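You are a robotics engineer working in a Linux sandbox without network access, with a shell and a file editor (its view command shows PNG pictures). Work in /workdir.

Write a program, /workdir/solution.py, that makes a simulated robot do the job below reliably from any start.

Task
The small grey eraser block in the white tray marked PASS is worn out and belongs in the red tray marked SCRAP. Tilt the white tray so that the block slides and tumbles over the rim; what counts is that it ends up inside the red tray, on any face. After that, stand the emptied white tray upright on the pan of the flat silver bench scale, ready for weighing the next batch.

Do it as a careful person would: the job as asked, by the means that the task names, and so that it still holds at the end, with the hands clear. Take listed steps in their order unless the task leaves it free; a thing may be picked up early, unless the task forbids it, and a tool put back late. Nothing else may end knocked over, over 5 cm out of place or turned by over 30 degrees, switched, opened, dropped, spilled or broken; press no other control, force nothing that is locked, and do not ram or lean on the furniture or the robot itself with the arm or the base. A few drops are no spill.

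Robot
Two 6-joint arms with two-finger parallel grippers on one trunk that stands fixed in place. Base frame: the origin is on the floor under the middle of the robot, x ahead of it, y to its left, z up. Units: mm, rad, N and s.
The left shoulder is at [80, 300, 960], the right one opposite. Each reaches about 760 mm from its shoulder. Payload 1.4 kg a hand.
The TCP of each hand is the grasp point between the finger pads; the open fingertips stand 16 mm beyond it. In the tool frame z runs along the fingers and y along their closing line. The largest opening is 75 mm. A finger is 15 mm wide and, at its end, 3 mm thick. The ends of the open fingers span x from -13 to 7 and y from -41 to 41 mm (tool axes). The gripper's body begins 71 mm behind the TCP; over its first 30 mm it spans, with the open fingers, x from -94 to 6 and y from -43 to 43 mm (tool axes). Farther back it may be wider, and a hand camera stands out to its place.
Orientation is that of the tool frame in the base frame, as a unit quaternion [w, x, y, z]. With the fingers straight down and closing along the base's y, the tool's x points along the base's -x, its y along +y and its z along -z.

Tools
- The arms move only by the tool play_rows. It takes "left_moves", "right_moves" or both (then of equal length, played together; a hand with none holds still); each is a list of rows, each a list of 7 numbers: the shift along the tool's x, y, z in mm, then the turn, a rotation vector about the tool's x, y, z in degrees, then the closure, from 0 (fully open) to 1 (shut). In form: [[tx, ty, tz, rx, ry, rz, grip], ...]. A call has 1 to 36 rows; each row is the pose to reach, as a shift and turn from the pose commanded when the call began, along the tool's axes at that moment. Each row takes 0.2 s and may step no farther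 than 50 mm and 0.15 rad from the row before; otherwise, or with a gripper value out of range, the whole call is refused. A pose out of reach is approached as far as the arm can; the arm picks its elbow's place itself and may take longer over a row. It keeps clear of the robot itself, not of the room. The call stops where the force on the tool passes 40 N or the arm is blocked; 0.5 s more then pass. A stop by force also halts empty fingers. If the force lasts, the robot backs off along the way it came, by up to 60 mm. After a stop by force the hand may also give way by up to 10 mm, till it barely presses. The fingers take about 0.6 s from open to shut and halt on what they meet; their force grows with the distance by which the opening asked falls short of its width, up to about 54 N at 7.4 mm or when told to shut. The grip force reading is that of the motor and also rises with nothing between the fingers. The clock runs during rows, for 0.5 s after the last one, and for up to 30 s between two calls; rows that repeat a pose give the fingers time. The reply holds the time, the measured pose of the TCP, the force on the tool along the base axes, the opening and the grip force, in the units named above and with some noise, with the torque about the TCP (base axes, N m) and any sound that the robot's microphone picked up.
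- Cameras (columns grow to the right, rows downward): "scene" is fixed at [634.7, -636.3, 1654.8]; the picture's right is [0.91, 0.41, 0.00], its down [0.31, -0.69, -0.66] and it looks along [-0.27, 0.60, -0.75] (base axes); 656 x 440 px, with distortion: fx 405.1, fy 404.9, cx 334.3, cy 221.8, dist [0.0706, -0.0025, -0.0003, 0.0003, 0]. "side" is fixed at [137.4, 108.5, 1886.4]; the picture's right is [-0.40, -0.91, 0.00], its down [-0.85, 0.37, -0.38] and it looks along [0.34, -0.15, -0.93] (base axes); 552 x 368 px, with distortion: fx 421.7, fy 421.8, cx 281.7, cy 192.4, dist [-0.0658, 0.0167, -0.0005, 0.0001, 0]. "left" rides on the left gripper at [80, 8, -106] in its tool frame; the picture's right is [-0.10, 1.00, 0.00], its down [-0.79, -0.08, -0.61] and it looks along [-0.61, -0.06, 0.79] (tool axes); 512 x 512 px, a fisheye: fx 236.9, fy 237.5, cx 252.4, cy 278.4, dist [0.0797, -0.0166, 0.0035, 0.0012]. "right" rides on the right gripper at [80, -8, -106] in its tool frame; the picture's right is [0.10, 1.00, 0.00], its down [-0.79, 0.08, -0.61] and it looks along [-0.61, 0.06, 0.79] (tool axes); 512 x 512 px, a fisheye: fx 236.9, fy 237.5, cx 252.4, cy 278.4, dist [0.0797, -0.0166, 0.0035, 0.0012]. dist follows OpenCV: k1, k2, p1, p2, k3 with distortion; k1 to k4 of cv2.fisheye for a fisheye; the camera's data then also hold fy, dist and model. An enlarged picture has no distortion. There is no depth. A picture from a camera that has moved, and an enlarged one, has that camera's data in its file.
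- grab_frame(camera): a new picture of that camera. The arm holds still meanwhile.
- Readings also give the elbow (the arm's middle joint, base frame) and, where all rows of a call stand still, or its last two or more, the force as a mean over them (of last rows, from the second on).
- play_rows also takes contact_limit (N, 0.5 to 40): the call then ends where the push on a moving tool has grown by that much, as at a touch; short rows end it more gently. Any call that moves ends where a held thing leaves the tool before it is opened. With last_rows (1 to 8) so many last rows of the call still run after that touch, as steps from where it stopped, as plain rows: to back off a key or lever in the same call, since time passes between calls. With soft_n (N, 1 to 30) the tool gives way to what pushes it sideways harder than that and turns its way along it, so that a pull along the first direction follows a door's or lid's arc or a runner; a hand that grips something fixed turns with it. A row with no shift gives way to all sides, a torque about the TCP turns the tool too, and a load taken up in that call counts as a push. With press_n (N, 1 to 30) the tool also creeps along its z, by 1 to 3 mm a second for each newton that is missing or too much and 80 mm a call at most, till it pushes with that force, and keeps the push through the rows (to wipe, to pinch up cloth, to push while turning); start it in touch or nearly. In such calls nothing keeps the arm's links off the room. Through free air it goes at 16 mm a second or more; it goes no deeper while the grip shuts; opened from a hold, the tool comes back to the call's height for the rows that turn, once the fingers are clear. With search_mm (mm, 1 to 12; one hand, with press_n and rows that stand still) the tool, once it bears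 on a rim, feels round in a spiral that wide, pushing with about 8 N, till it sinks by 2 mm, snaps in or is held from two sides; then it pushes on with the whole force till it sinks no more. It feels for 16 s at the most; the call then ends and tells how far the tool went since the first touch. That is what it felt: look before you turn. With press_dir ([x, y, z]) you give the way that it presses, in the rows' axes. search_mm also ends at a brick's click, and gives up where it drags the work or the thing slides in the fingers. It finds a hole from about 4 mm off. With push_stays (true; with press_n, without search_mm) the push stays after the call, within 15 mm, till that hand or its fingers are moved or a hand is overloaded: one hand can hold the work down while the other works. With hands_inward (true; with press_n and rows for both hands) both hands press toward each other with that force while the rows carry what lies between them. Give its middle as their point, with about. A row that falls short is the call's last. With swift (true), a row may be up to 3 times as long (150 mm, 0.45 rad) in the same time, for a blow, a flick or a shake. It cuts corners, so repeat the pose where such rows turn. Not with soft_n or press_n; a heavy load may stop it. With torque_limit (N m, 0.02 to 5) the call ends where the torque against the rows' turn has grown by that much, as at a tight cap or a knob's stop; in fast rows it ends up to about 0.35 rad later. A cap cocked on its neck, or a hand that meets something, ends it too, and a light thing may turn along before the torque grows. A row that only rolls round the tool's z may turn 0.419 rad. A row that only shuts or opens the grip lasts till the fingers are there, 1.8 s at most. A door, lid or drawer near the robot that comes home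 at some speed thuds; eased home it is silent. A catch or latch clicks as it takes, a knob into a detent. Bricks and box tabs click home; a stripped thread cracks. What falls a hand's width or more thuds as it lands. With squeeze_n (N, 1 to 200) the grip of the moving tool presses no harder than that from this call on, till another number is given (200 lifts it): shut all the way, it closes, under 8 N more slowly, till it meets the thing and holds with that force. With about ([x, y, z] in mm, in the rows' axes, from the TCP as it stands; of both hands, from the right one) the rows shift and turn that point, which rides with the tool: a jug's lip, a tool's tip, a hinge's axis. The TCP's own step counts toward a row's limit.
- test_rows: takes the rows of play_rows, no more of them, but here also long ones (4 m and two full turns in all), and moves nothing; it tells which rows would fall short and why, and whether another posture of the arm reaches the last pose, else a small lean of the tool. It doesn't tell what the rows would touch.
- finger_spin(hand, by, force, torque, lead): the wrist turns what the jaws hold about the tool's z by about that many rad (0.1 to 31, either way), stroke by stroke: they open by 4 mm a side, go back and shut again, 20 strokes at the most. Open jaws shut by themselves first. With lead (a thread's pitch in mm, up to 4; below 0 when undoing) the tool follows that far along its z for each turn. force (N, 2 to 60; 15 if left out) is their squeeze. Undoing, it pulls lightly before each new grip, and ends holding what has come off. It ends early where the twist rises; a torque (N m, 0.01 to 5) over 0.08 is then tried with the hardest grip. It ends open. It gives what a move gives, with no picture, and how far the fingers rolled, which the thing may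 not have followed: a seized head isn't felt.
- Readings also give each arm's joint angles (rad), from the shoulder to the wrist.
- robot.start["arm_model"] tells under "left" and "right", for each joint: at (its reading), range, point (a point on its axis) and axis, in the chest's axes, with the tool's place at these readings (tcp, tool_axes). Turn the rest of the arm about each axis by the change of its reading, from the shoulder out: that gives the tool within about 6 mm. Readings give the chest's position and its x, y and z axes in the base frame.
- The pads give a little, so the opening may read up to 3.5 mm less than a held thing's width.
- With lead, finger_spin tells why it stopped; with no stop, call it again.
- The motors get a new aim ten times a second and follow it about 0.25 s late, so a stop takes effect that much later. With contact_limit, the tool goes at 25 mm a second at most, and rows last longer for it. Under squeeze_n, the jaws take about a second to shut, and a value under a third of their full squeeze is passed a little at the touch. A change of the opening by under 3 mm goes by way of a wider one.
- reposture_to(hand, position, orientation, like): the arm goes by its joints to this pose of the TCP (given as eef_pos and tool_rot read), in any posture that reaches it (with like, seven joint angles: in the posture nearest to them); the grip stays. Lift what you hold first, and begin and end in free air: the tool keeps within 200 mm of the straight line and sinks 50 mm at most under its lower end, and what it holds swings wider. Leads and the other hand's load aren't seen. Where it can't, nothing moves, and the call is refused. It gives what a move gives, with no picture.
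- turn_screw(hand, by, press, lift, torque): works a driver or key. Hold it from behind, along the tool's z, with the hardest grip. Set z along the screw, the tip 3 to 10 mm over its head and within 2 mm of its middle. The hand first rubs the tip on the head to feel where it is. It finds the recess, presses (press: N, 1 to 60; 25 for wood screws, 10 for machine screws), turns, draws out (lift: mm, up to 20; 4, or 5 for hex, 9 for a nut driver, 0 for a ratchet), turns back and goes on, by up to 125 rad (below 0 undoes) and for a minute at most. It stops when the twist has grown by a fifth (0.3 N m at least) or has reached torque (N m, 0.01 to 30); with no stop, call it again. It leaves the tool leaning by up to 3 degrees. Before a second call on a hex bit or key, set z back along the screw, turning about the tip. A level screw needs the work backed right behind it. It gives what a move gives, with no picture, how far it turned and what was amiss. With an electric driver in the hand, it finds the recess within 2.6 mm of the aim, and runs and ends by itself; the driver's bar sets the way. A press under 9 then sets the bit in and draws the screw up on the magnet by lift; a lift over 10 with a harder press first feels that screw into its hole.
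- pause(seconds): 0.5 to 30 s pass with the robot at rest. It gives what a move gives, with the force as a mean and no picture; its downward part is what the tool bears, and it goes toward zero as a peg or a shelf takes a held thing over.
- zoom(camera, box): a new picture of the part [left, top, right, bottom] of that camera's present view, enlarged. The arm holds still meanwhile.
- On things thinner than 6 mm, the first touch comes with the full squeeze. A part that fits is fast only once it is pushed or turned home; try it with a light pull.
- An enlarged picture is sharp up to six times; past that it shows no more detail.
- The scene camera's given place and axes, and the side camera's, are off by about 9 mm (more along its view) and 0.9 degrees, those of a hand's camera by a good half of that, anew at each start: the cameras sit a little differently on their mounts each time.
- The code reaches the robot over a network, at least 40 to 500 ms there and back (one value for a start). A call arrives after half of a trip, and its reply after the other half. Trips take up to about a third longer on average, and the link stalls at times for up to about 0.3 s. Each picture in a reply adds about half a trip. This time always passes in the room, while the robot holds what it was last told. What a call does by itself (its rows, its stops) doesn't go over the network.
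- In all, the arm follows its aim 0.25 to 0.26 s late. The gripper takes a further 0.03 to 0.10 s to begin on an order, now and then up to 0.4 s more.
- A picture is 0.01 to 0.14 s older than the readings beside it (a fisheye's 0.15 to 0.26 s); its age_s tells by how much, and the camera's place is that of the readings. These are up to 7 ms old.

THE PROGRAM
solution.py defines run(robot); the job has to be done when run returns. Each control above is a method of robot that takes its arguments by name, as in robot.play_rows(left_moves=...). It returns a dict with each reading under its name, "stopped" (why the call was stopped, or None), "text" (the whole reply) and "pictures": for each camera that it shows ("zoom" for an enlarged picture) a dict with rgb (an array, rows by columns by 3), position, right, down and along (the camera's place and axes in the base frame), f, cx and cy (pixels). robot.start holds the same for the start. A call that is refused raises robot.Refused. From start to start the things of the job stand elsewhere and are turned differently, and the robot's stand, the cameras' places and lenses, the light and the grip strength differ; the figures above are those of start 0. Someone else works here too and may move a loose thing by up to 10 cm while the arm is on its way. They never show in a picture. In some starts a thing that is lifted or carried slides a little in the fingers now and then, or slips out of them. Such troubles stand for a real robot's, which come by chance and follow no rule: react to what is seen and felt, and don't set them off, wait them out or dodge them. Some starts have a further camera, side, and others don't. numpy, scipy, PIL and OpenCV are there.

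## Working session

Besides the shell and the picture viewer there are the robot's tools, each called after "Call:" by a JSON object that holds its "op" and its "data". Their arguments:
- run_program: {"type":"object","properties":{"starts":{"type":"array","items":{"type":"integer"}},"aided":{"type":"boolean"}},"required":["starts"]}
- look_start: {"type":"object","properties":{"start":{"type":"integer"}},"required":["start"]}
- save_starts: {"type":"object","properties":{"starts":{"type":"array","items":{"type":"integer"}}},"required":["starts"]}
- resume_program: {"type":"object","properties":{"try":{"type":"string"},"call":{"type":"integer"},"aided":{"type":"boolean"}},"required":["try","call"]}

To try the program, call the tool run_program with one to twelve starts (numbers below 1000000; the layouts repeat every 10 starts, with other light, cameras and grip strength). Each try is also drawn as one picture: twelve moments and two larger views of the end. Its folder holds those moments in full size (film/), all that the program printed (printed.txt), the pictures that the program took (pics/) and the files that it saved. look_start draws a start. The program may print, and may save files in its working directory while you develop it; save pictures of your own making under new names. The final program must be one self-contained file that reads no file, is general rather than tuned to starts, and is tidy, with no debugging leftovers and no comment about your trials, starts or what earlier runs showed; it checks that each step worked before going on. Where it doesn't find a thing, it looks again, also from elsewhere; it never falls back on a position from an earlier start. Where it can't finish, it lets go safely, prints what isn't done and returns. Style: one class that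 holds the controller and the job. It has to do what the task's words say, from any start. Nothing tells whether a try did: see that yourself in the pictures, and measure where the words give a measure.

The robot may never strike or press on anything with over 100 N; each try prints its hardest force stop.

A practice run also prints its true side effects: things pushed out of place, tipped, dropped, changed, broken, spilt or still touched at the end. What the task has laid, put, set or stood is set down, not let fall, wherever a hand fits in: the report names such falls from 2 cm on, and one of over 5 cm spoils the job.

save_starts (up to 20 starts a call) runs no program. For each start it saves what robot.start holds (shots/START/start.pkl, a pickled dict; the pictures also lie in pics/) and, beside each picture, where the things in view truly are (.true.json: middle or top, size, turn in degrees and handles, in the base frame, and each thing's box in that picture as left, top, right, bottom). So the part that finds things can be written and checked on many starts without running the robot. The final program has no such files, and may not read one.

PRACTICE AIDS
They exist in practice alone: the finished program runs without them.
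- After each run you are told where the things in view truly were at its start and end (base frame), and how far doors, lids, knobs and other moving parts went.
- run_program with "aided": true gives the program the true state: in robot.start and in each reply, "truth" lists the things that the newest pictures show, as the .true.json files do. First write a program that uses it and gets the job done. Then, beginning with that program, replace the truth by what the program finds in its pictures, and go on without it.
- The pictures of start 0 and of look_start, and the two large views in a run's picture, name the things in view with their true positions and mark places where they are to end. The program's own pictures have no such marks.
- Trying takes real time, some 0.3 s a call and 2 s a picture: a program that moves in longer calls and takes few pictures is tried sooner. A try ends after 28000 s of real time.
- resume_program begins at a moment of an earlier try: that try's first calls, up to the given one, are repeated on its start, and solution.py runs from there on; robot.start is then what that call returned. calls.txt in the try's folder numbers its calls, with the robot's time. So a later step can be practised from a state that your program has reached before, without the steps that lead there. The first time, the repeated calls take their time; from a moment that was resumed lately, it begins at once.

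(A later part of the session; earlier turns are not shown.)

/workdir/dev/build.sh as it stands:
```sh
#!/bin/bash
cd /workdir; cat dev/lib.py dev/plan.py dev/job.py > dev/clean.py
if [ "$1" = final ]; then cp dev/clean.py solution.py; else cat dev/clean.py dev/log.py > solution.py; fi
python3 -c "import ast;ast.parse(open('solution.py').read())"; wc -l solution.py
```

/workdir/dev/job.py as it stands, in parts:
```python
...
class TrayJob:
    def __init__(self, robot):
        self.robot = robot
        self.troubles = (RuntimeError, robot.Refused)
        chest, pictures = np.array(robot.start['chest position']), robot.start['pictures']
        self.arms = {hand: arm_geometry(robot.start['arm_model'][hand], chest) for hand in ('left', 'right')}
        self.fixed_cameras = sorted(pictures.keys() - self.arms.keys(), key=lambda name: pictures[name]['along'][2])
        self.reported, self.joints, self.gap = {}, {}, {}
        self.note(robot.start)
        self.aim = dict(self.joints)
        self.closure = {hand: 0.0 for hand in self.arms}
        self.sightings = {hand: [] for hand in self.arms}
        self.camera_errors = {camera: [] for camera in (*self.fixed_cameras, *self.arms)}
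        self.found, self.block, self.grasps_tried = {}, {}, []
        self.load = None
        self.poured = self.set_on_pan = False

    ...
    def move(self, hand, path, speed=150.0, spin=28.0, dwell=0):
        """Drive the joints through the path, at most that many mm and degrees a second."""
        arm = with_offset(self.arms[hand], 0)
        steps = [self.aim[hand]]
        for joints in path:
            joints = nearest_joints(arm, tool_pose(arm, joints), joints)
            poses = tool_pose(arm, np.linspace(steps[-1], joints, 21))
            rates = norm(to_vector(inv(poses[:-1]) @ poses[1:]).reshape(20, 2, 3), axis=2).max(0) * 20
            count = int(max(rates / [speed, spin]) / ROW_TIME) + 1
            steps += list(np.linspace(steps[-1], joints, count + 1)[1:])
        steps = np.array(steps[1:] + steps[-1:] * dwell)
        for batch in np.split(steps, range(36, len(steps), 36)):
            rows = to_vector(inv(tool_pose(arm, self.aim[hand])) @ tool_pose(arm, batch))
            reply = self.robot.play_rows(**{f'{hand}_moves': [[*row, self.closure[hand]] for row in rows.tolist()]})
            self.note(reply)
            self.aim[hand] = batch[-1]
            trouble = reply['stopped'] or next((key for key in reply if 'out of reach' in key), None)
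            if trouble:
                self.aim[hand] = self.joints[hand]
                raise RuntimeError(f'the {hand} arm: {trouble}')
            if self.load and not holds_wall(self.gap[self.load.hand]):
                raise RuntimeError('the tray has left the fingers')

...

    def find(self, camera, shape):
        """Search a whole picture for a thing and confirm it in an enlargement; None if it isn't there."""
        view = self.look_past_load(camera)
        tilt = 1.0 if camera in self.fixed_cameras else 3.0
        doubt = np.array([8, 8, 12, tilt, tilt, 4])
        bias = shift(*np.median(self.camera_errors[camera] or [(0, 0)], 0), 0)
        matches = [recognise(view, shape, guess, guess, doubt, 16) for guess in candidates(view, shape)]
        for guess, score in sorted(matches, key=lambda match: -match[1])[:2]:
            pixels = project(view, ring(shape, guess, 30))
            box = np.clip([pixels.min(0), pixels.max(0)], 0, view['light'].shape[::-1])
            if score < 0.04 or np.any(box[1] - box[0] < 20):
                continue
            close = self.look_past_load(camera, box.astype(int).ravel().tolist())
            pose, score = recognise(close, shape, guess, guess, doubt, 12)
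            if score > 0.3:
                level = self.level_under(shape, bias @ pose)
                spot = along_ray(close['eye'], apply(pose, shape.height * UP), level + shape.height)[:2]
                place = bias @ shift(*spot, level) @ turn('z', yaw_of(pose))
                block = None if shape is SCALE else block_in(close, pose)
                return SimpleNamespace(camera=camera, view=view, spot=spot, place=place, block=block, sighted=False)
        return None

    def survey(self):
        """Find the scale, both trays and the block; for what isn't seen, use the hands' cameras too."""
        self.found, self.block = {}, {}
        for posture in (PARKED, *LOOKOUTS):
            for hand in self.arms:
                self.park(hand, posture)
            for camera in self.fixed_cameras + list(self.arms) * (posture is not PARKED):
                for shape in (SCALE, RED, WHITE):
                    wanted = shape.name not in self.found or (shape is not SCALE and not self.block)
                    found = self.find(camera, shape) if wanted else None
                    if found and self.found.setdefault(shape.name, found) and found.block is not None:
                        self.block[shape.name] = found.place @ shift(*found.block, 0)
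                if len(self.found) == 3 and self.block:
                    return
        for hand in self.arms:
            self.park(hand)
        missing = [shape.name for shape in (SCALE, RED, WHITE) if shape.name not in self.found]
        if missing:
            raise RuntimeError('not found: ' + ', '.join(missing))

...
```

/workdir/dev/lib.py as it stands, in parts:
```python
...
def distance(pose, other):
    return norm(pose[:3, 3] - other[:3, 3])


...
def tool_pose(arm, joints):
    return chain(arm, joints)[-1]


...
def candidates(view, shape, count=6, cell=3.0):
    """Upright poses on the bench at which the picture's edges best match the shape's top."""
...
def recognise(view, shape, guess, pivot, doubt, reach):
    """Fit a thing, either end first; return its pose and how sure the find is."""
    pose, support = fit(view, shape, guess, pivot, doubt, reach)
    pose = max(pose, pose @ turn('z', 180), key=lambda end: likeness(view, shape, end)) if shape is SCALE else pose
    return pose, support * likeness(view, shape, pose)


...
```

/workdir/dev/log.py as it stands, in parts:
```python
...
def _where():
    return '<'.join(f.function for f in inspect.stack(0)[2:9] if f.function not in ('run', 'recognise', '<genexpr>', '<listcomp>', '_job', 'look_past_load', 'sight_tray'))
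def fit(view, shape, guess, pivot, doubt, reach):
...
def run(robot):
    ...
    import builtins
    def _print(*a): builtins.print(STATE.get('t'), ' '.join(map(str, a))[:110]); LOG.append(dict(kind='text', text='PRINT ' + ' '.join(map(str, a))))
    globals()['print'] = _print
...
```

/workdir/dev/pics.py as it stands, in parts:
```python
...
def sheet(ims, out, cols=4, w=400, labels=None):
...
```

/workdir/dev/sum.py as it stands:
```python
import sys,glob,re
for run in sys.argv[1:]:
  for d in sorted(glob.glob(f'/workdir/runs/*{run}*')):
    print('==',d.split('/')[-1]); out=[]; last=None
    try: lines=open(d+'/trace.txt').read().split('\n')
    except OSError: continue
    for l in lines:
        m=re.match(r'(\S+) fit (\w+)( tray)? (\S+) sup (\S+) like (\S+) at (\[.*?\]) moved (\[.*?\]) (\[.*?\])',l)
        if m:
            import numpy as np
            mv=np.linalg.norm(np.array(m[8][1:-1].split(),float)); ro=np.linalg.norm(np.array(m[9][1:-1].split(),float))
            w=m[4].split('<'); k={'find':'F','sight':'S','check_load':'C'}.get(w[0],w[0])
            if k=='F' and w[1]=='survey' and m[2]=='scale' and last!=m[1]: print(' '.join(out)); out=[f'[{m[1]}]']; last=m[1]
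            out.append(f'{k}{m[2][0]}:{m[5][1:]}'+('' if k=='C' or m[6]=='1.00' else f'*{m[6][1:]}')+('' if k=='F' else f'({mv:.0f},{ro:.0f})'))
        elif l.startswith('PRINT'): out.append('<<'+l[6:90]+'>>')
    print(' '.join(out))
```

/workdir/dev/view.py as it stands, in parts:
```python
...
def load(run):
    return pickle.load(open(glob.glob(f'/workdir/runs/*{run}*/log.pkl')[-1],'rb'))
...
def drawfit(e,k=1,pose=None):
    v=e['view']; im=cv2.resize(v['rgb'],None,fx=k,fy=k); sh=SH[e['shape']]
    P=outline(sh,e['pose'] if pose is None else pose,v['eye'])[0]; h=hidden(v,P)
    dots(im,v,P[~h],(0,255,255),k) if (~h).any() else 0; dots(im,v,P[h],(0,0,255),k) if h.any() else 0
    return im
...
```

Call:
{"op": "run_program", "data": {"starts": [44,45,40,42]}}

```text
start 44: the program ran to its end; ended at 165 s after 90 calls; force stops 0; side effects: none; picture: runs/011_start44/film.png
truly, at the start (base frame, mm): deck eraser block middle [600.0, 50.0, 921.0], turned -90.0 degrees; parts tray middle [540.0, -259.0, 917.0], turned 83.0 degrees; parts tray middle [600.0, 50.0, 917.0], turned -90.0 degrees; bench scale pan top [608.0, 280.0, 918.0], turned -90.0 degrees; bench scale tare button middle [504.0, 225.0, 919.0], slid to -0.0 (shut 0.0, open 2.0); bench scale middle [590.0, 280.0, 909.0], turned -90.0 degrees; dust roller middle [810.0, 449.0, 912.0], turned -90.0 degrees; test coupon middle [810.0, 150.0, 901.0], turned -82.0 degrees
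truly, at the end (base frame, mm): deck eraser block middle [528.0, -261.0, 921.0], turned 106.0 degrees; parts tray middle [540.0, -258.0, 917.0], turned 83.0 degrees; parts tray middle [617.0, 281.0, 935.0], turned -90.0 degrees; bench scale pan top [608.0, 280.0, 918.0], turned -90.0 degrees; bench scale tare button middle [504.0, 225.0, 919.0], slid to -0.0 (shut 0.0, open 2.0); bench scale middle [590.0, 280.0, 909.0], turned -90.0 degrees
truly, parts that move: bench scale tare button slides from 0 (shut) to 2 (open) mm: -0 at the start, -0 to -0 on the way, -0 at the end; dust roller drum turns from 0 (shut) to 360 (open) degrees: -0 at the start, -0 to -0 on the way, -0 at the end
158.7 Done.

start 45: the program ran to its end; ended at 178 s after 108 calls; force stops 0; side effects: none; picture: runs/011_start45/film.png
truly, at the start (base frame, mm): deck eraser block middle [500.0, -100.0, 921.0], turned -90.0 degrees; parts tray middle [484.0, -443.0, 917.0], turned 68.0 degrees; parts tray middle [500.0, -100.0, 917.0], turned -90.0 degrees; bench scale pan top [508.0, 130.0, 918.0], turned -90.0 degrees; bench scale tare button middle [404.0, 75.0, 919.0], slid to -0.0 (shut 0.0, open 2.0); bench scale middle [490.0, 130.0, 909.0], turned -90.0 degrees; main switch middle [347.0, 599.0, 800.0], turned to 90.0 degrees (shut 0.0, open 90.0); suction cup middle [660.0, -260.0, 920.0], turned 10.0 degrees; dust roller middle [710.0, 299.0, 912.0], turned -90.0 degrees; torn suction cup middle [700.0, -330.0, 920.0], turned 10.0 degrees; test coupon middle [680.0, -140.0, 901.0], turned -104.0 degrees; suction cup middle [750.0, -270.0, 920.0], turned 10.0 degrees
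truly, at the end (base frame, mm): deck eraser block middle [475.0, -448.0, 921.0], turned 94.0 degrees; parts tray middle [484.0, -442.0, 917.0], turned 67.0 degrees; parts tray middle [510.0, 125.0, 935.0], turned -91.0 degrees; bench scale pan top [508.0, 130.0, 918.0], turned -90.0 degrees; bench scale tare button middle [404.0, 75.0, 919.0], slid to -0.0 (shut 0.0, open 2.0); bench scale middle [490.0, 130.0, 909.0], turned -90.0 degrees; main switch middle [347.0, 599.0, 800.0], turned to 90.0 degrees (shut 0.0, open 90.0); suction cup middle [660.0, -260.0, 920.0], turned 10.0 degrees
truly, parts that move: bench scale tare button slides from 0 (shut) to 2 (open) mm: -0 at the start, -0 to -0 on the way, -0 at the end; main switch turns from 0 (shut) to 90 (open) degrees: 90 at the start, 90 to 90 on the way, 90 at the end; dust roller drum turns from 0 (shut) to 360 (open) degrees: -0 at the start, -0 to -0 on the way, -0 at the end; number pad ok key slides from 0 (shut) to 2 (open) mm: -0 at the start, -0 to -0 on the way, -0 at the end; number pad clear key slides from 0 (shut) to 2 (open) mm: -0 at the start, -0 to -0 on the way, -0 at the end
85.6 Trouble: the white tray was moved.
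170.2 Done.

start 40: the program ran to its end; ended at 115 s after 70 calls; force stops 0; side effects: none; picture: runs/011_start40/film.png
truly, at the start (base frame, mm): deck eraser block middle [500.0, 50.0, 921.0], turned -90.0 degrees; parts tray middle [542.0, -292.0, 917.0], turned -110.0 degrees; parts tray middle [500.0, 50.0, 917.0], turned -90.0 degrees; bench scale pan top [508.0, 280.0, 918.0], turned -90.0 degrees; bench scale tare button middle [404.0, 225.0, 919.0], slid to -0.0 (shut 0.0, open 2.0); bench scale middle [490.0, 280.0, 909.0], turned -90.0 degrees; suction cup middle [660.0, -110.0, 920.0], turned 10.0 degrees; torn suction cup middle [700.0, -180.0, 920.0], turned 10.0 degrees; dust roller middle [710.0, 449.0, 912.0], turned -90.0 degrees; test coupon middle [710.0, 150.0, 901.0], turned -82.0 degrees
truly, at the end (base frame, mm): deck eraser block middle [554.0, -302.0, 921.0], turned 84.0 degrees; parts tray middle [541.0, -291.0, 917.0], turned -110.0 degrees; parts tray middle [511.0, 279.0, 935.0], turned -90.0 degrees; bench scale pan top [508.0, 280.0, 918.0], turned -90.0 degrees; bench scale tare button middle [404.0, 225.0, 919.0], slid to -0.0 (shut 0.0, open 2.0); bench scale middle [490.0, 280.0, 909.0], turned -90.0 degrees
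truly, parts that move: bench scale tare button slides from 0 (shut) to 2 (open) mm: -0 at the start, -0 to -0 on the way, -0 at the end; exposure timer turns from 0 (shut) to 180 (open) degrees: 0 at the start, 0 to 0 on the way, 0 at the end; exposure box start button slides from 0 (shut) to 4 (open) mm: -0 at the start, -0 to -0 on the way, -0 at the end; dust roller drum turns from 0 (shut) to 360 (open) degrees: -0 at the start, -0 to -0 on the way, -0 at the end; number pad ok key slides from 0 (shut) to 2 (open) mm: -0 at the start, -0 to -0 on the way, -0 at the end; number pad clear key slides from 0 (shut) to 2 (open) mm: -0 at the start, -0 to -0 on the way, -0 at the end
108.7 Done.

start 42: the program ran to its end; ended at 179 s after 102 calls; force stops 0; side effects: none; picture: runs/011_start42/film.png
truly, at the start (base frame, mm): deck eraser block middle [500.0, 0.0, 921.0], turned -90.0 degrees; parts tray middle [602.0, -306.0, 917.0], turned -96.0 degrees; parts tray middle [500.0, 0.0, 917.0], turned -90.0 degrees; bench scale pan top [508.0, 230.0, 918.0], turned -90.0 degrees; bench scale tare button middle [404.0, 175.0, 919.0], slid to -0.0 (shut 0.0, open 2.0); bench scale middle [490.0, 230.0, 909.0], turned -90.0 degrees; suction cup middle [660.0, -160.0, 920.0], turned 10.0 degrees; torn suction cup middle [700.0, -230.0, 920.0], turned 10.0 degrees; dust roller middle [710.0, 399.0, 912.0], turned -90.0 degrees; main switch middle [347.0, 699.0, 800.0], turned to 90.0 degrees (shut 0.0, open 90.0)
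truly, at the end (base frame, mm): deck eraser block middle [588.0, -317.0, 921.0], turned 113.0 degrees; parts tray middle [601.0, -306.0, 917.0], turned -96.0 degrees; parts tray middle [502.0, 231.0, 935.0], turned -88.0 degrees; bench scale pan top [508.0, 230.0, 918.0], turned -90.0 degrees; bench scale tare button middle [404.0, 175.0, 919.0], slid to -0.0 (shut 0.0, open 2.0); bench scale middle [490.0, 230.0, 909.0], turned -90.0 degrees
truly, parts that move: bench scale tare button slides from 0 (shut) to 2 (open) mm: -0 at the start, -0 to -0 on the way, -0 at the end; main switch turns from 0 (shut) to 90 (open) degrees: 90 at the start, 90 to 90 on the way, 90 at the end; exposure timer turns from 0 (shut) to 180 (open) degrees: 0 at the start, 0 to 0 on the way, 0 at the end; exposure box start button slides from 0 (shut) to 4 (open) mm: -0 at the start, -0 to -0 on the way, -0 at the end; exposure box lid turns from 0 (shut) to 100 (open) degrees: -0 at the start, -0 to -0 on the way, -0 at the end; dust roller drum turns from 0 (shut) to 360 (open) degrees: -0 at the start, -0 to -0 on the way, -0 at the end; number pad ok key slides from 0 (shut) to 2 (open) mm: -0 at the start, -0 to -0 on the way, -0 at the end; number pad clear key slides from 0 (shut) to 2 (open) mm: -0 at the start, -0 to -0 on the way, -0 at the end
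33.5 Trouble: the right arm: stopped in row 12 (right hand): the held thing left the tool; the commanded pose is no
63.8 Trouble: the right arm: stopped in row 8 (right hand): the held thing left the tool; the commanded pose is now
126.8 Trouble: the right arm: right hand out of reach, approached as far as the arm can.
170.6 Done.
```

```bash
cd /workdir && python3 dev/sum.py 011_ | cut -c1-330; grep -n "offsets" runs/011_*/trace.txt | cut -c1-330; grep -v "^   pic\|fit \|block " runs/011_start42/trace.txt | awk '($1+0>22 && $1+0<38) || ($1+0>56 && $1+0<66) || ($1+0>117 && $1+0<133)' | cut -c1-190
```

```text
== 011_start40

[9.1] Fs:.77 Fr:.90 Fw:.82 Sw:.63(26,6) Sw:.48*.98(4,1) Cw:.51(2,1) Cw:.50(7,7) Sr:.68(19,6) Cw:.48(1,1) Sr:.74(7,1) Cw:.50(2,3)
[72.7] Fs:.79 Fr:.89 Fw:.80 Sw:.65(10,2) Sw:.60(4,0) Cw:.61(6,1) Cw:.58(1,0) Ss:.81*.45(16,2) Cw:.56(0,0)
[108.7] Fs:.50*.00 Fs:.69 Fr:.89 Fw:.76 <<Done.>>
== 011_start42
Fr:.74 Fw:.84
[9.1] Fs:.75 Sw:.69(6,2) Sw:.54(2,1) Cw:.54(5,2) <<Trouble: the right arm: stopped in row 12 (right hand): the held thing left the tool>>
[39.7] Fs:.43*.00 Fr:.73 Fw:.83 Fs:.76 Sw:.68(2,0) Sw:.56(2,1) Cw:.56(5,2) <<Trouble: the right arm: stopped in row 8 (right hand): the held thing left the tool;>> Fr:.73 Fw:.84
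[70.9] Fs:.79 Sw:.68(1,1) Sw:.57(1,0) Cw:.53(5,2) Cw:.52(1,1) Sr:.67(7,1) Cw:.52(1,0) Sr:.89(5,1) Cw:.47(9,6) <<Trouble: the right arm: right hand out of reach, approached as far as the arm can.>>
[133.2] Fs:.38*.00 Fr:.74 Fw:.83 Fs:.77 Sw:.64(14,6) Sw:.63(5,1) Cw:.63(3,1) Cw:.59(6,0) Ss:.73*.45(9,4) Cw:.60(1,0)
[170.6] Fs:.40*.00 Fs:.52*.50 Fr:.74 Fw:.79 Fs:.66 <<Done.>>
== 011_start44

[9.6] Fs:.92 Fr:.85 Fw:.91 Sw:.69(10,1) Sw:.71(1,1) Cw:.65(4,1) Cw:.61(1,0)
[48.5] Fs:.92 Fr:.86 Fw:.91 Sw:.63(23,4) Sw:.61(2,0) Cw:.50(5,2) Cw:.52(2,2) Sr:.76(6,1) Cw:.52(1,0) Sr:.89(7,1) Cw:.52(3,1)
[115.8] Fs:.93 Fr:.85 Fw:.89 Sw:.74(2,1) Sw:.65(2,1) Cw:.67(3,0) Cw:.57(4,3) Ss:.97(2,0) Cw:.56(3,2)
[158.7] Fs:.93 Fr:.84 Fw:.82 <<Done.>>
== 011_start45

[9.2] Fs:.94 Fr:.81 Fw:.92 Sw:.65(3,1) Sw:.51(4,1) Cw:.52(3,1) Cw:.50(2,2) Sr:.75(8,1) Cw:.51(1,0) Sr:.88(1,0) Cw:.50(1,1)
[70.8] Fs:.94 Fr:.80 Fw:.90 Sw:.64(8,2) Sw:.83(92,1) <<Trouble: the white tray was moved.>>
[93.8] Fs:.94 Fr:.79 Fw:.88 Sw:.73(4,1) Sw:.66(3,0) Cw:.64(1,0) Cw:.55(1,0) Ss:.85*.45(5,1) Cw:.55(1,0)
[132.8] Fs:.71*.01 Fr:.79 Fw:.82 Fs:.83 Sw:.71(15,1) Sw:.71(2,0) Cw:.62(2,0) Cw:.65(0,0) Ss:.87(19,2) Cw:.62(0,0)
[170.2] Fs:.76*.02 Fr:.79 Fw:.80 Fs:.77 <<Done.>>
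runs/011_start40/trace.txt:104:offsets [array([-0. ,  0.6,  0.2, -0.3,  0.9,  1.1]), array([-0. ,  0.7,  0.7,  3.2, -2.9, -3.8])] errors {'side': [array([-1.2, -6.4]), array([-13. , -11.1]), array([-4.8,  4. ]), array([-6.5,  6. ])], 'scene': [], 'left': [], 'right': []} cpu 25
runs/011_start42/trace.txt:160:offsets [array([-0. , -0.1, -0.4,  0. , -2.2, -4.1]), array([ 0. ,  0. , -0. ,  0.9, -1.5, -0.6])] errors {'side': [array([  2.5, -12.7]), array([  1.6, -14.4]), array([  1.3, -14.6]), array([  2.2, -17.7]), array([  3.8, -19.7])], 'scene': [array([ 6.5, -0.9])], 'left': [], 'right': []} cpu 51
runs/011_start44/trace.txt:133:offsets [array([-0. , -0.2, -0. ,  1.5,  0.9,  0.4]), array([-0. ,  0.1,  0.2,  2.8, -0.9,  1.1])] errors {'side': [array([4.8, 0.7]), array([7.3, 4.7]), array([8.7, 5.4]), array([6.8, 3.5]), array([5.8, 3.7])], 'scene': [], 'left': [], 'right': []} cpu 33
runs/011_start45/trace.txt:164:offsets [array([ 0. ,  0.2, -0.2,  0.8, -1.1,  2.2]), array([-0. , -0.1,  0. , -0.1, -0.2, -0.1])] errors {'side': [array([ 2.9, -3.2]), array([3.6, 2.7]), array([-1.2, -1.7]), array([0.3, 1.1]), array([4.8, 0.7]), array([-2.6, -6.9])], 'scene': [array([15.7,  8.1])], 'left': [], 'right': []} cpu 4
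24.0 play_rows move<settle<pick<pour<empty_tray right n=4 at [446.7, -37.7, 967.4] F [2.1, 1.1, 2.3] gap 38.1 0.1 
27.1 play_rows move<settle<pick<pour<empty_tray right n=4 at [448.2, -40.8, 927.1] F [5.4, 2.2, 1.6] gap 38.1 0.0 
28.9 play_rows move<set_fingers<pick<pour<empty_tray right n=3 at [448.3, -40.1, 926.0] F [2.5, 1.9, 0.2] gap 2.4 56.3 
30.3 play_rows move<settle<pick<pour<empty_tray right n=4 at [442.9, -44.3, 945.8] F [3.7, 1.7, -2.3] gap 2.4 55.9 
33.5 play_rows move<follow<pour<empty_tray<<module> right n=26 at [443.8, -88.1, 1009.6] F [4.5, 2.2, 2.6] gap 0.0 43.0 ['stopped in row 12 (right hand): the held thing left the tool; the co
34.9 play_rows move<set_fingers<recover<<module><_run_code right n=3 at [443.6, -88.6, 1008.8] F [2.9, 1.4, 2.3] gap 38.1 0.0 
58.6 play_rows move<settle<pick<pour<empty_tray right n=5 at [444.4, -87.7, 926.8] F [0.8, -0.8, 2.0] gap 38.1 0.0 
60.0 play_rows move<set_fingers<pick<pour<empty_tray right n=3 at [444.6, -87.9, 926.3] F [-1.5, -0.5, 0.3] gap 2.4 55.7 
61.3 play_rows move<settle<pick<pour<empty_tray right n=4 at [440.8, -88.8, 945.8] F [-1.9, 0.4, -2.0] gap 2.4 56.0 
63.8 play_rows move<follow<pour<empty_tray<<module> right n=26 at [448.6, -116.9, 984.8] F [1.7, -0.1, 1.3] gap 0.0 43.2 ['stopped in row 8 (right hand): the held thing left the tool; the co
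65.2 play_rows move<set_fingers<recover<<module><_run_code right n=3 at [448.6, -116.4, 984.4] F [2.8, 1.0, 1.7] gap 38.1 0.1 
65.9 play_rows move<settle<park<recover<<module> right n=1 at [447.4, -117.4, 987.2] F [-2.5, 0.4, -1.2] gap 38.1 0.0 
119.4 play_rows move<go_back<pour<empty_tray<<module> right n=36 at [438.4, -117.3, 985.4] F [1.4, 0.8, 0.6] gap 2.2 55.9 
121.2 play_rows move<go_back<pour<empty_tray<<module> right n=6 at [439.8, -92.7, 954.5] F [-6.2, -1.1, -1.9] gap 2.2 55.8 
122.0 play_rows move<move_tool<put<pour<empty_tray right n=1 at [440.6, -95.4, 953.0] F [-0.8, 0.6, -0.2] gap 2.2 55.8 
123.2 play_rows move<settle<lower<put<pour<empty_tray right n=2 at [442.6, -100.1, 939.6] F [-4.1, -1.1, -1.8] gap 2.2 56.2 
124.4 play_rows move<settle<lower<put<pour<empty_tray right n=3 at [447.8, -92.3, 935.0] F [5.3, 0.1, 3.4] gap 2.2 55.6 
125.4 play_rows move<settle<lower<put<pour<empty_tray right n=2 at [447.3, -92.9, 933.8] F [6.7, -0.4, 6.3] gap 2.2 55.9 
126.8 play_rows move<set_fingers<lower<put<pour<empty_tray right n=3 at [446.7, -92.6, 934.4] F [1.1, 0.7, 1.0] gap 37.4 0.0 ["right hand out of reach, approached as far as the arm can: row 
128.2 play_rows move<settle<park<recover<<module> right n=4 at [439.4, -98.2, 970.8] F [-0.5, 0.2, -2.2] gap 37.4 0.1 
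```

View /workdir/runs/011_start42/film.png

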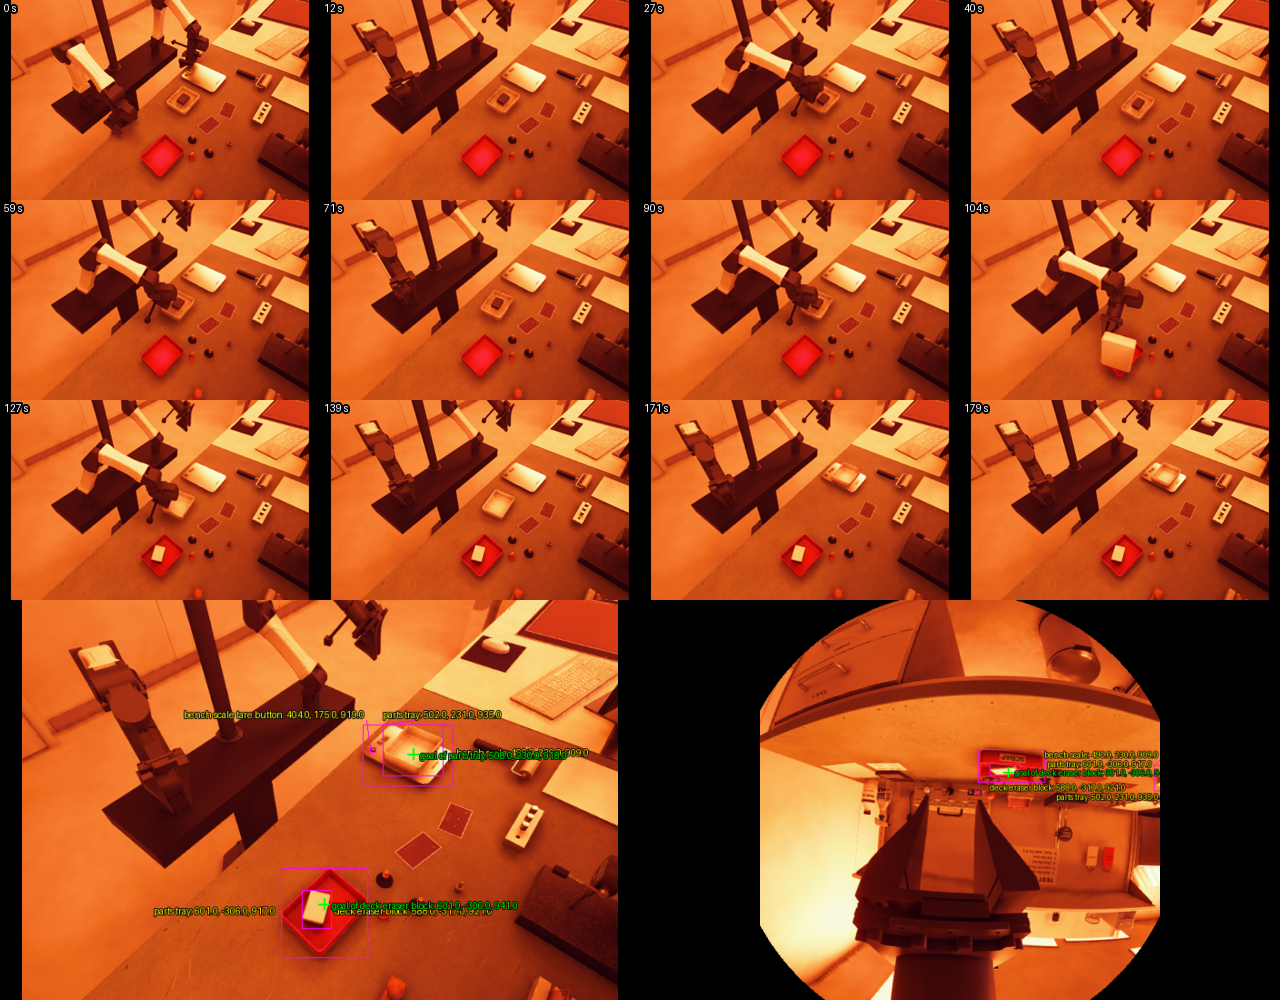

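```bash
cd /workdir && grep "out of reach" runs/011_start42/trace.txt | cut -c130-600; grep -v "^   pic" runs/011_start45/trace.txt | awk '($1+0>120 && $1+0<134)' | cut -c1-170; cat > /tmp/v8.py <<'EOF'
exec(open('/workdir/dev/view.py').read().split("if __name__")[0])
ims=[];lab=[]
for run in ('011_start40','011_start42','011_start45'):
    for e in [e for e in load(run)['log'] if e['kind']=='fit' and e['shape']=='scale' and e['where'].startswith('find') and e['like']<.9][:4]:
        ims.append(drawfit(e)); lab.append(f"{run[9:]} {e['t']} {e['support']:.2f} {e['like']:.2f}")
sheet(ims,'/tmp/a.png',cols=4,w=360,labels=lab)
EOF
python3 /tmp/v8.py
```

```text
ght hand out of reach, approached as far as the arm can: row 1 (row 1: the arm can't take that pose from this posture; short by 0.0 mm and 0.07 rad)"]

121.0 play_rows move<follow<carry<weigh_tray<<module> left n=14 at [495.1, 200.4, 968.4] F [-7.5, 1.1, -4.4] gap 2.6 56.5 
121.0 fit white tray check_load<weigh_tray<<module><_run_code<_run_module_as_main sup 0.55 like 1.00 at [501.8 129.4 939. ] moved [ 0.6 -0.4  0.8] [-0.2 -0.3 -0.2]
121.0 fit scale sight<sight<sight_goal<weigh_tray sup 0.85 like 0.45 at [493.2 129.2 897.3] moved [ 2.3  3.3 -3.5] [ 0.9 -0.4  0. ] narrow 0.85
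122.2 play_rows move<move_tool<put<weigh_tray<<module> left n=1 at [499.2, 200.9, 969.4] F [-6.9, 1.6, -3.3] gap 2.6 57.7 
122.2 fit white tray check_load<put<weigh_tray<<module><_run_code sup 0.55 like 1.00 at [506.  129.4 938.9] moved [-0.3 -0.1 -1.2] [-0.1  0.2 -0.1]
123.5 play_rows move<settle<lower<put<weigh_tray left n=2 at [507.0, 200.7, 962.6] F [-0.6, -0.8, 2.0] gap 2.6 57.0 
124.2 play_rows move<settle<lower<put<weigh_tray left n=1 at [504.1, 201.2, 953.2] F [3.0, -1.0, 1.6] gap 2.6 56.9 
125.0 play_rows move<settle<lower<put<weigh_tray left n=1 at [504.0, 200.9, 953.2] F [-4.3, 0.0, -2.8] gap 2.6 56.9 
126.0 play_rows move<settle<lower<put<weigh_tray left n=2 at [505.3, 200.8, 948.2] F [4.3, -1.1, 2.0] gap 2.6 57.3 
126.8 play_rows move<settle<lower<put<weigh_tray left n=1 at [505.4, 200.4, 945.8] F [3.8, -1.5, 1.2] gap 2.6 57.4 
128.2 play_rows move<set_fingers<lower<put<weigh_tray left n=3 at [506.2, 200.6, 945.8] F [0.8, 0.5, 1.1] gap 37.4 0.1 
129.4 play_rows move<settle<park<lower<put<weigh_tray left n=3 at [507.2, 201.1, 987.6] F [-2.3, 1.5, -3.0] gap 37.4 0.0 
132.8 play_rows move<park<lower<put<weigh_tray left n=14 at [274.1, 357.7, 1096.5] F [1.9, -2.5, 3.8] gap 37.4 0.0 
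132.8 fit scale find<survey<<module><_run_code sup 0.71 like 0.01 at [460.  131.7 890.5] moved [ 4.1 -1.1  9. ] [ 0.3 -0.1  0.1]
132.8 fit red tray find<survey<<module><_run_code sup 0.79 like 1.00 at [ 483.9 -441.8  912.1] moved [ 0.2 -1.8 -5. ] [-0.   0.   0.1]
132.8 block find<survey<<module><_run_code<_run_module_as_main [-12.6  -6.1]
132.8 fit white tray find<survey<<module><_run_code sup 0.82 like 1.00 at [510.2 124.6 926.7] moved [ 0.9 -6.1 10.3] [-0.8 -0.   0.1]
132.8 block find<survey<<module><_run_code<_run_module_as_main None
132.8 fit scale find<survey<<module><_run_code sup 0.83 like 1.00 at [475.6 118.5 906.2] moved [-3.4 -1.  -8.2] [-0.2 -0.   0.1]
```

View /tmp/a.png

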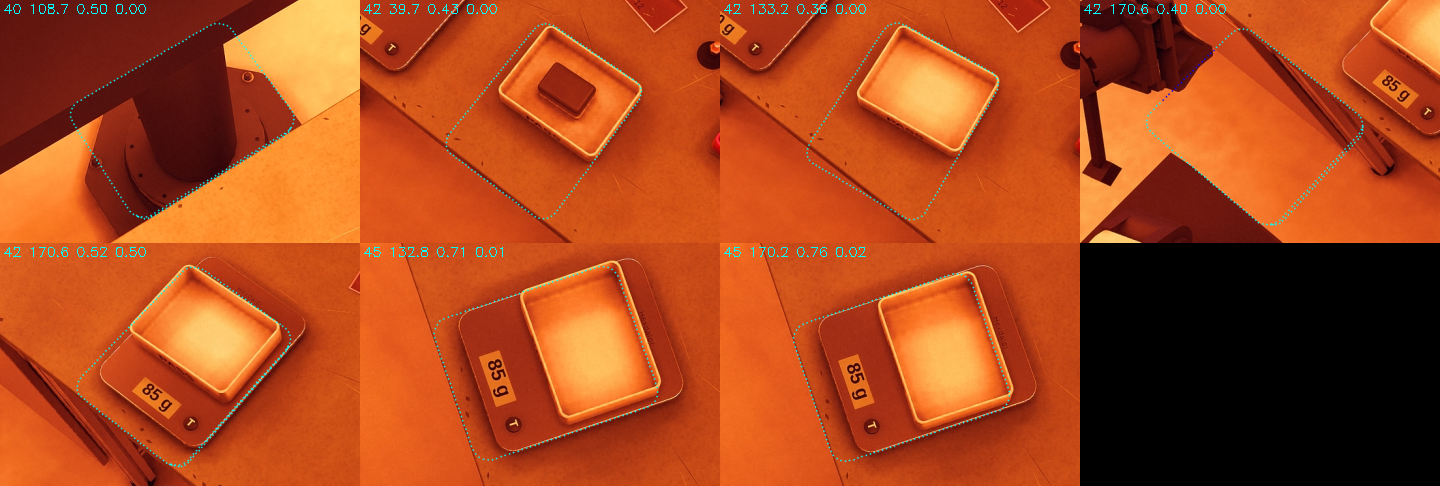

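```bash
cd /workdir && grep -h "play_rows move<park" runs/011_start42/trace.txt runs/010_start0/trace.txt | grep " right " | awk '{print $1,$6,$7,$8,$9}' | head -20; grep -h "park" runs/011_start44/trace.txt | grep " right "| awk '{print $1,$6,$7,$8,$9}'; grep -rn -i "reposture" runs/*/calls.txt | head -3; grep -n -i "reposture" dev/*.py | head
```

```text
9.1 at [269.4, -355.7, 1095.0]
39.7 at [270.2, -355.7, 1094.4]
70.9 at [269.5, -354.7, 1093.9]
133.2 at [264.3, -362.1, 1081.5]
6.2 at [307.2, -300.0, 986.1]
8.8 at [269.6, -355.1, 1094.4]
35.4 at [271.2, -354.5, 1093.1]
89.4 at [434.6, -13.1, 1000.8]
93.8 at [274.6, -355.4, 1096.1]
6.9 at [307.1, -297.4, 985.7]
9.6 at [269.1, -356.7, 1095.3]
110.5 at [509.7, 44.9, 1000.8]
115.8 at [273.5, -356.3, 1097.3]
runs/008_start0/calls.txt:33:33 38.8 s reposture_to
runs/008_start13/calls.txt:33:33 37.2 s reposture_to
runs/008_start25/calls.txt:33:33 40.7 s reposture_to
```

```bash
cd /workdir && grep -n -B6 -A10 "reposture_to" runs/008_start0/solution.py | cut -c1-200 | head -50; grep -n -i -A3 "repos" runs/008_start0/printed.txt | cut -c1-250 | head; grep -rh "out of reach" runs/*/printed.txt runs/*/trace.txt | cut -c1-300 | sort | uniq | head
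```

```text
261-    seq = [up(W, 75) @ g, up(W, 50) @ g] + [K[i] for i in (3, 5, 6, 7, 8, 9, 11, 8, 7, 6, 4)] + [up(W, 75) @ g]
262-    for i, T in enumerate(seq):
263-        c.go('right', [T], grip=0., tag='k%d' % i); c.grab('right', 'k%d' % i)
264-    c.go('right', [park['right']])
265-    T = park['right']; q = Rot.from_matrix(T[:3,:3]).as_quat()
266-    t0 = c.last['time']
267:    c.last = c.r.reposture_to(hand='right', position=[float(x) for x in T[:3,3]], orientation=[float(q[i]) for i in (3,0,1,2)])
268-    print('repost', c.last['time'] - t0, c.pose('right')[:3,3] - T[:3,3], c.last['stopped'], c.last['right_joint angles'])
1:repost 0.7999999999999972 [0.3147775  0.97438454 0.30482766] None [-0.264, -0.73, 0.0, 2.016, 0.986, 1.56, -0.003]
126.8 Trouble: the right arm: right hand out of reach, approached as far as the arm can.
126.8 play_rows move<set_fingers<lower<put<pour<empty_tray right n=3 at [446.7, -92.6, 934.4] F [1.1, 0.7, 1.0] gap 37.4 0.0 ["right hand out of reach, approached as far as the arm can: row 1 (row 1: the arm can't take that pose from this posture; short by 0.0 mm and 0.07 rad)"]
PRINT Trouble: the right arm: right hand out of reach, approached as far as the arm can.
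dict_keys(['stopped', 'text', 'time', 'left_eef_pos', 'left_tool_rot', 'left_wrist_force', 'left_moment', 'left_finger_gap', 'left_finger_force', 'left_joint angles', 'left_elbow', 'right_eef_pos', 'right_tool_rot', 'right_wrist_force', 'right_moment', 'right_finger_gap', 'right_finger_force', 'righ
right hand out of reach, approached as far as the arm can: row 6 (row 6: joint 4 at its end (1 is at the shoulder); short by 14.0 mm and 0.0 rad)
```

```bash
cd /workdir && python3 - <<'EOF'
s=open('dev/job.py').read()
s=s.replace('''        chest, pictures = np.array(robot.start['chest position']), robot.start['pictures']
''','''        chest = np.array(robot.start['chest position'])
''')
s=s.replace('''sorted(pictures.keys() - self.arms.keys(), key=lambda name: pictures[name]['along'][2])''','''[name for name in ('scene', 'side') if name in robot.start['pictures']]''')
s=s.replace('''            trouble = reply['stopped'] or next((key for key in reply if 'out of reach' in key), None)
            if trouble:
                self.aim[hand] = self.joints[hand]
                raise RuntimeError(f'the {hand} arm: {trouble}')
''','''            if reply['stopped']:
                self.aim[hand] = self.joints[hand]
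                raise RuntimeError(reply['stopped'])
            if distance(self.reported[hand], tool_pose(arm, batch[-1])) > 45:
                raise RuntimeError(f'the {hand} hand did not arrive')
''')
s=s.replace('''    def find(self, camera, shape):''','''    def find(self, camera, shape, earlier=None):''')
s=s.replace('''        matches = [recognise(view, shape, guess, guess, doubt, 16) for guess in candidates(view, shape)]
''','''        guesses = [*candidates(view, shape)] + ([inv(bias) @ earlier.place] if earlier else [])
        matches = [recognise(view, shape, guess, guess, doubt, 16) for guess in guesses]
''')
s=s.replace("            if score > 0.3:\n","            if score > 0.35:\n")
s=s.replace('''        self.found, self.block = {}, {}
        for posture''','''        earlier, self.found, self.block = self.found, {}, {}
        for posture''')
s=s.replace("found = self.find(camera, shape) if wanted else None","found = self.find(camera, shape, earlier.get(shape.name)) if wanted else None")
s=s.replace('''            found = self.find(camera, shape)
            if found and distance''','''            found = self.find(camera, shape, self.found[shape.name])
            if found and distance''')
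open('dev/job.py','w').write(s)
s=open('dev/log.py').read()
s=s.replace("'sight_tray')","'sight_tray', '<module>', '_run_code', '_run_module_as_main')").replace("' '.join(map(str, a))[:110]","' '.join(map(str, a))[:80]")
open('dev/log.py','w').write(s)
EOF
dev/build.sh
```

```text
1021 solution.py
```

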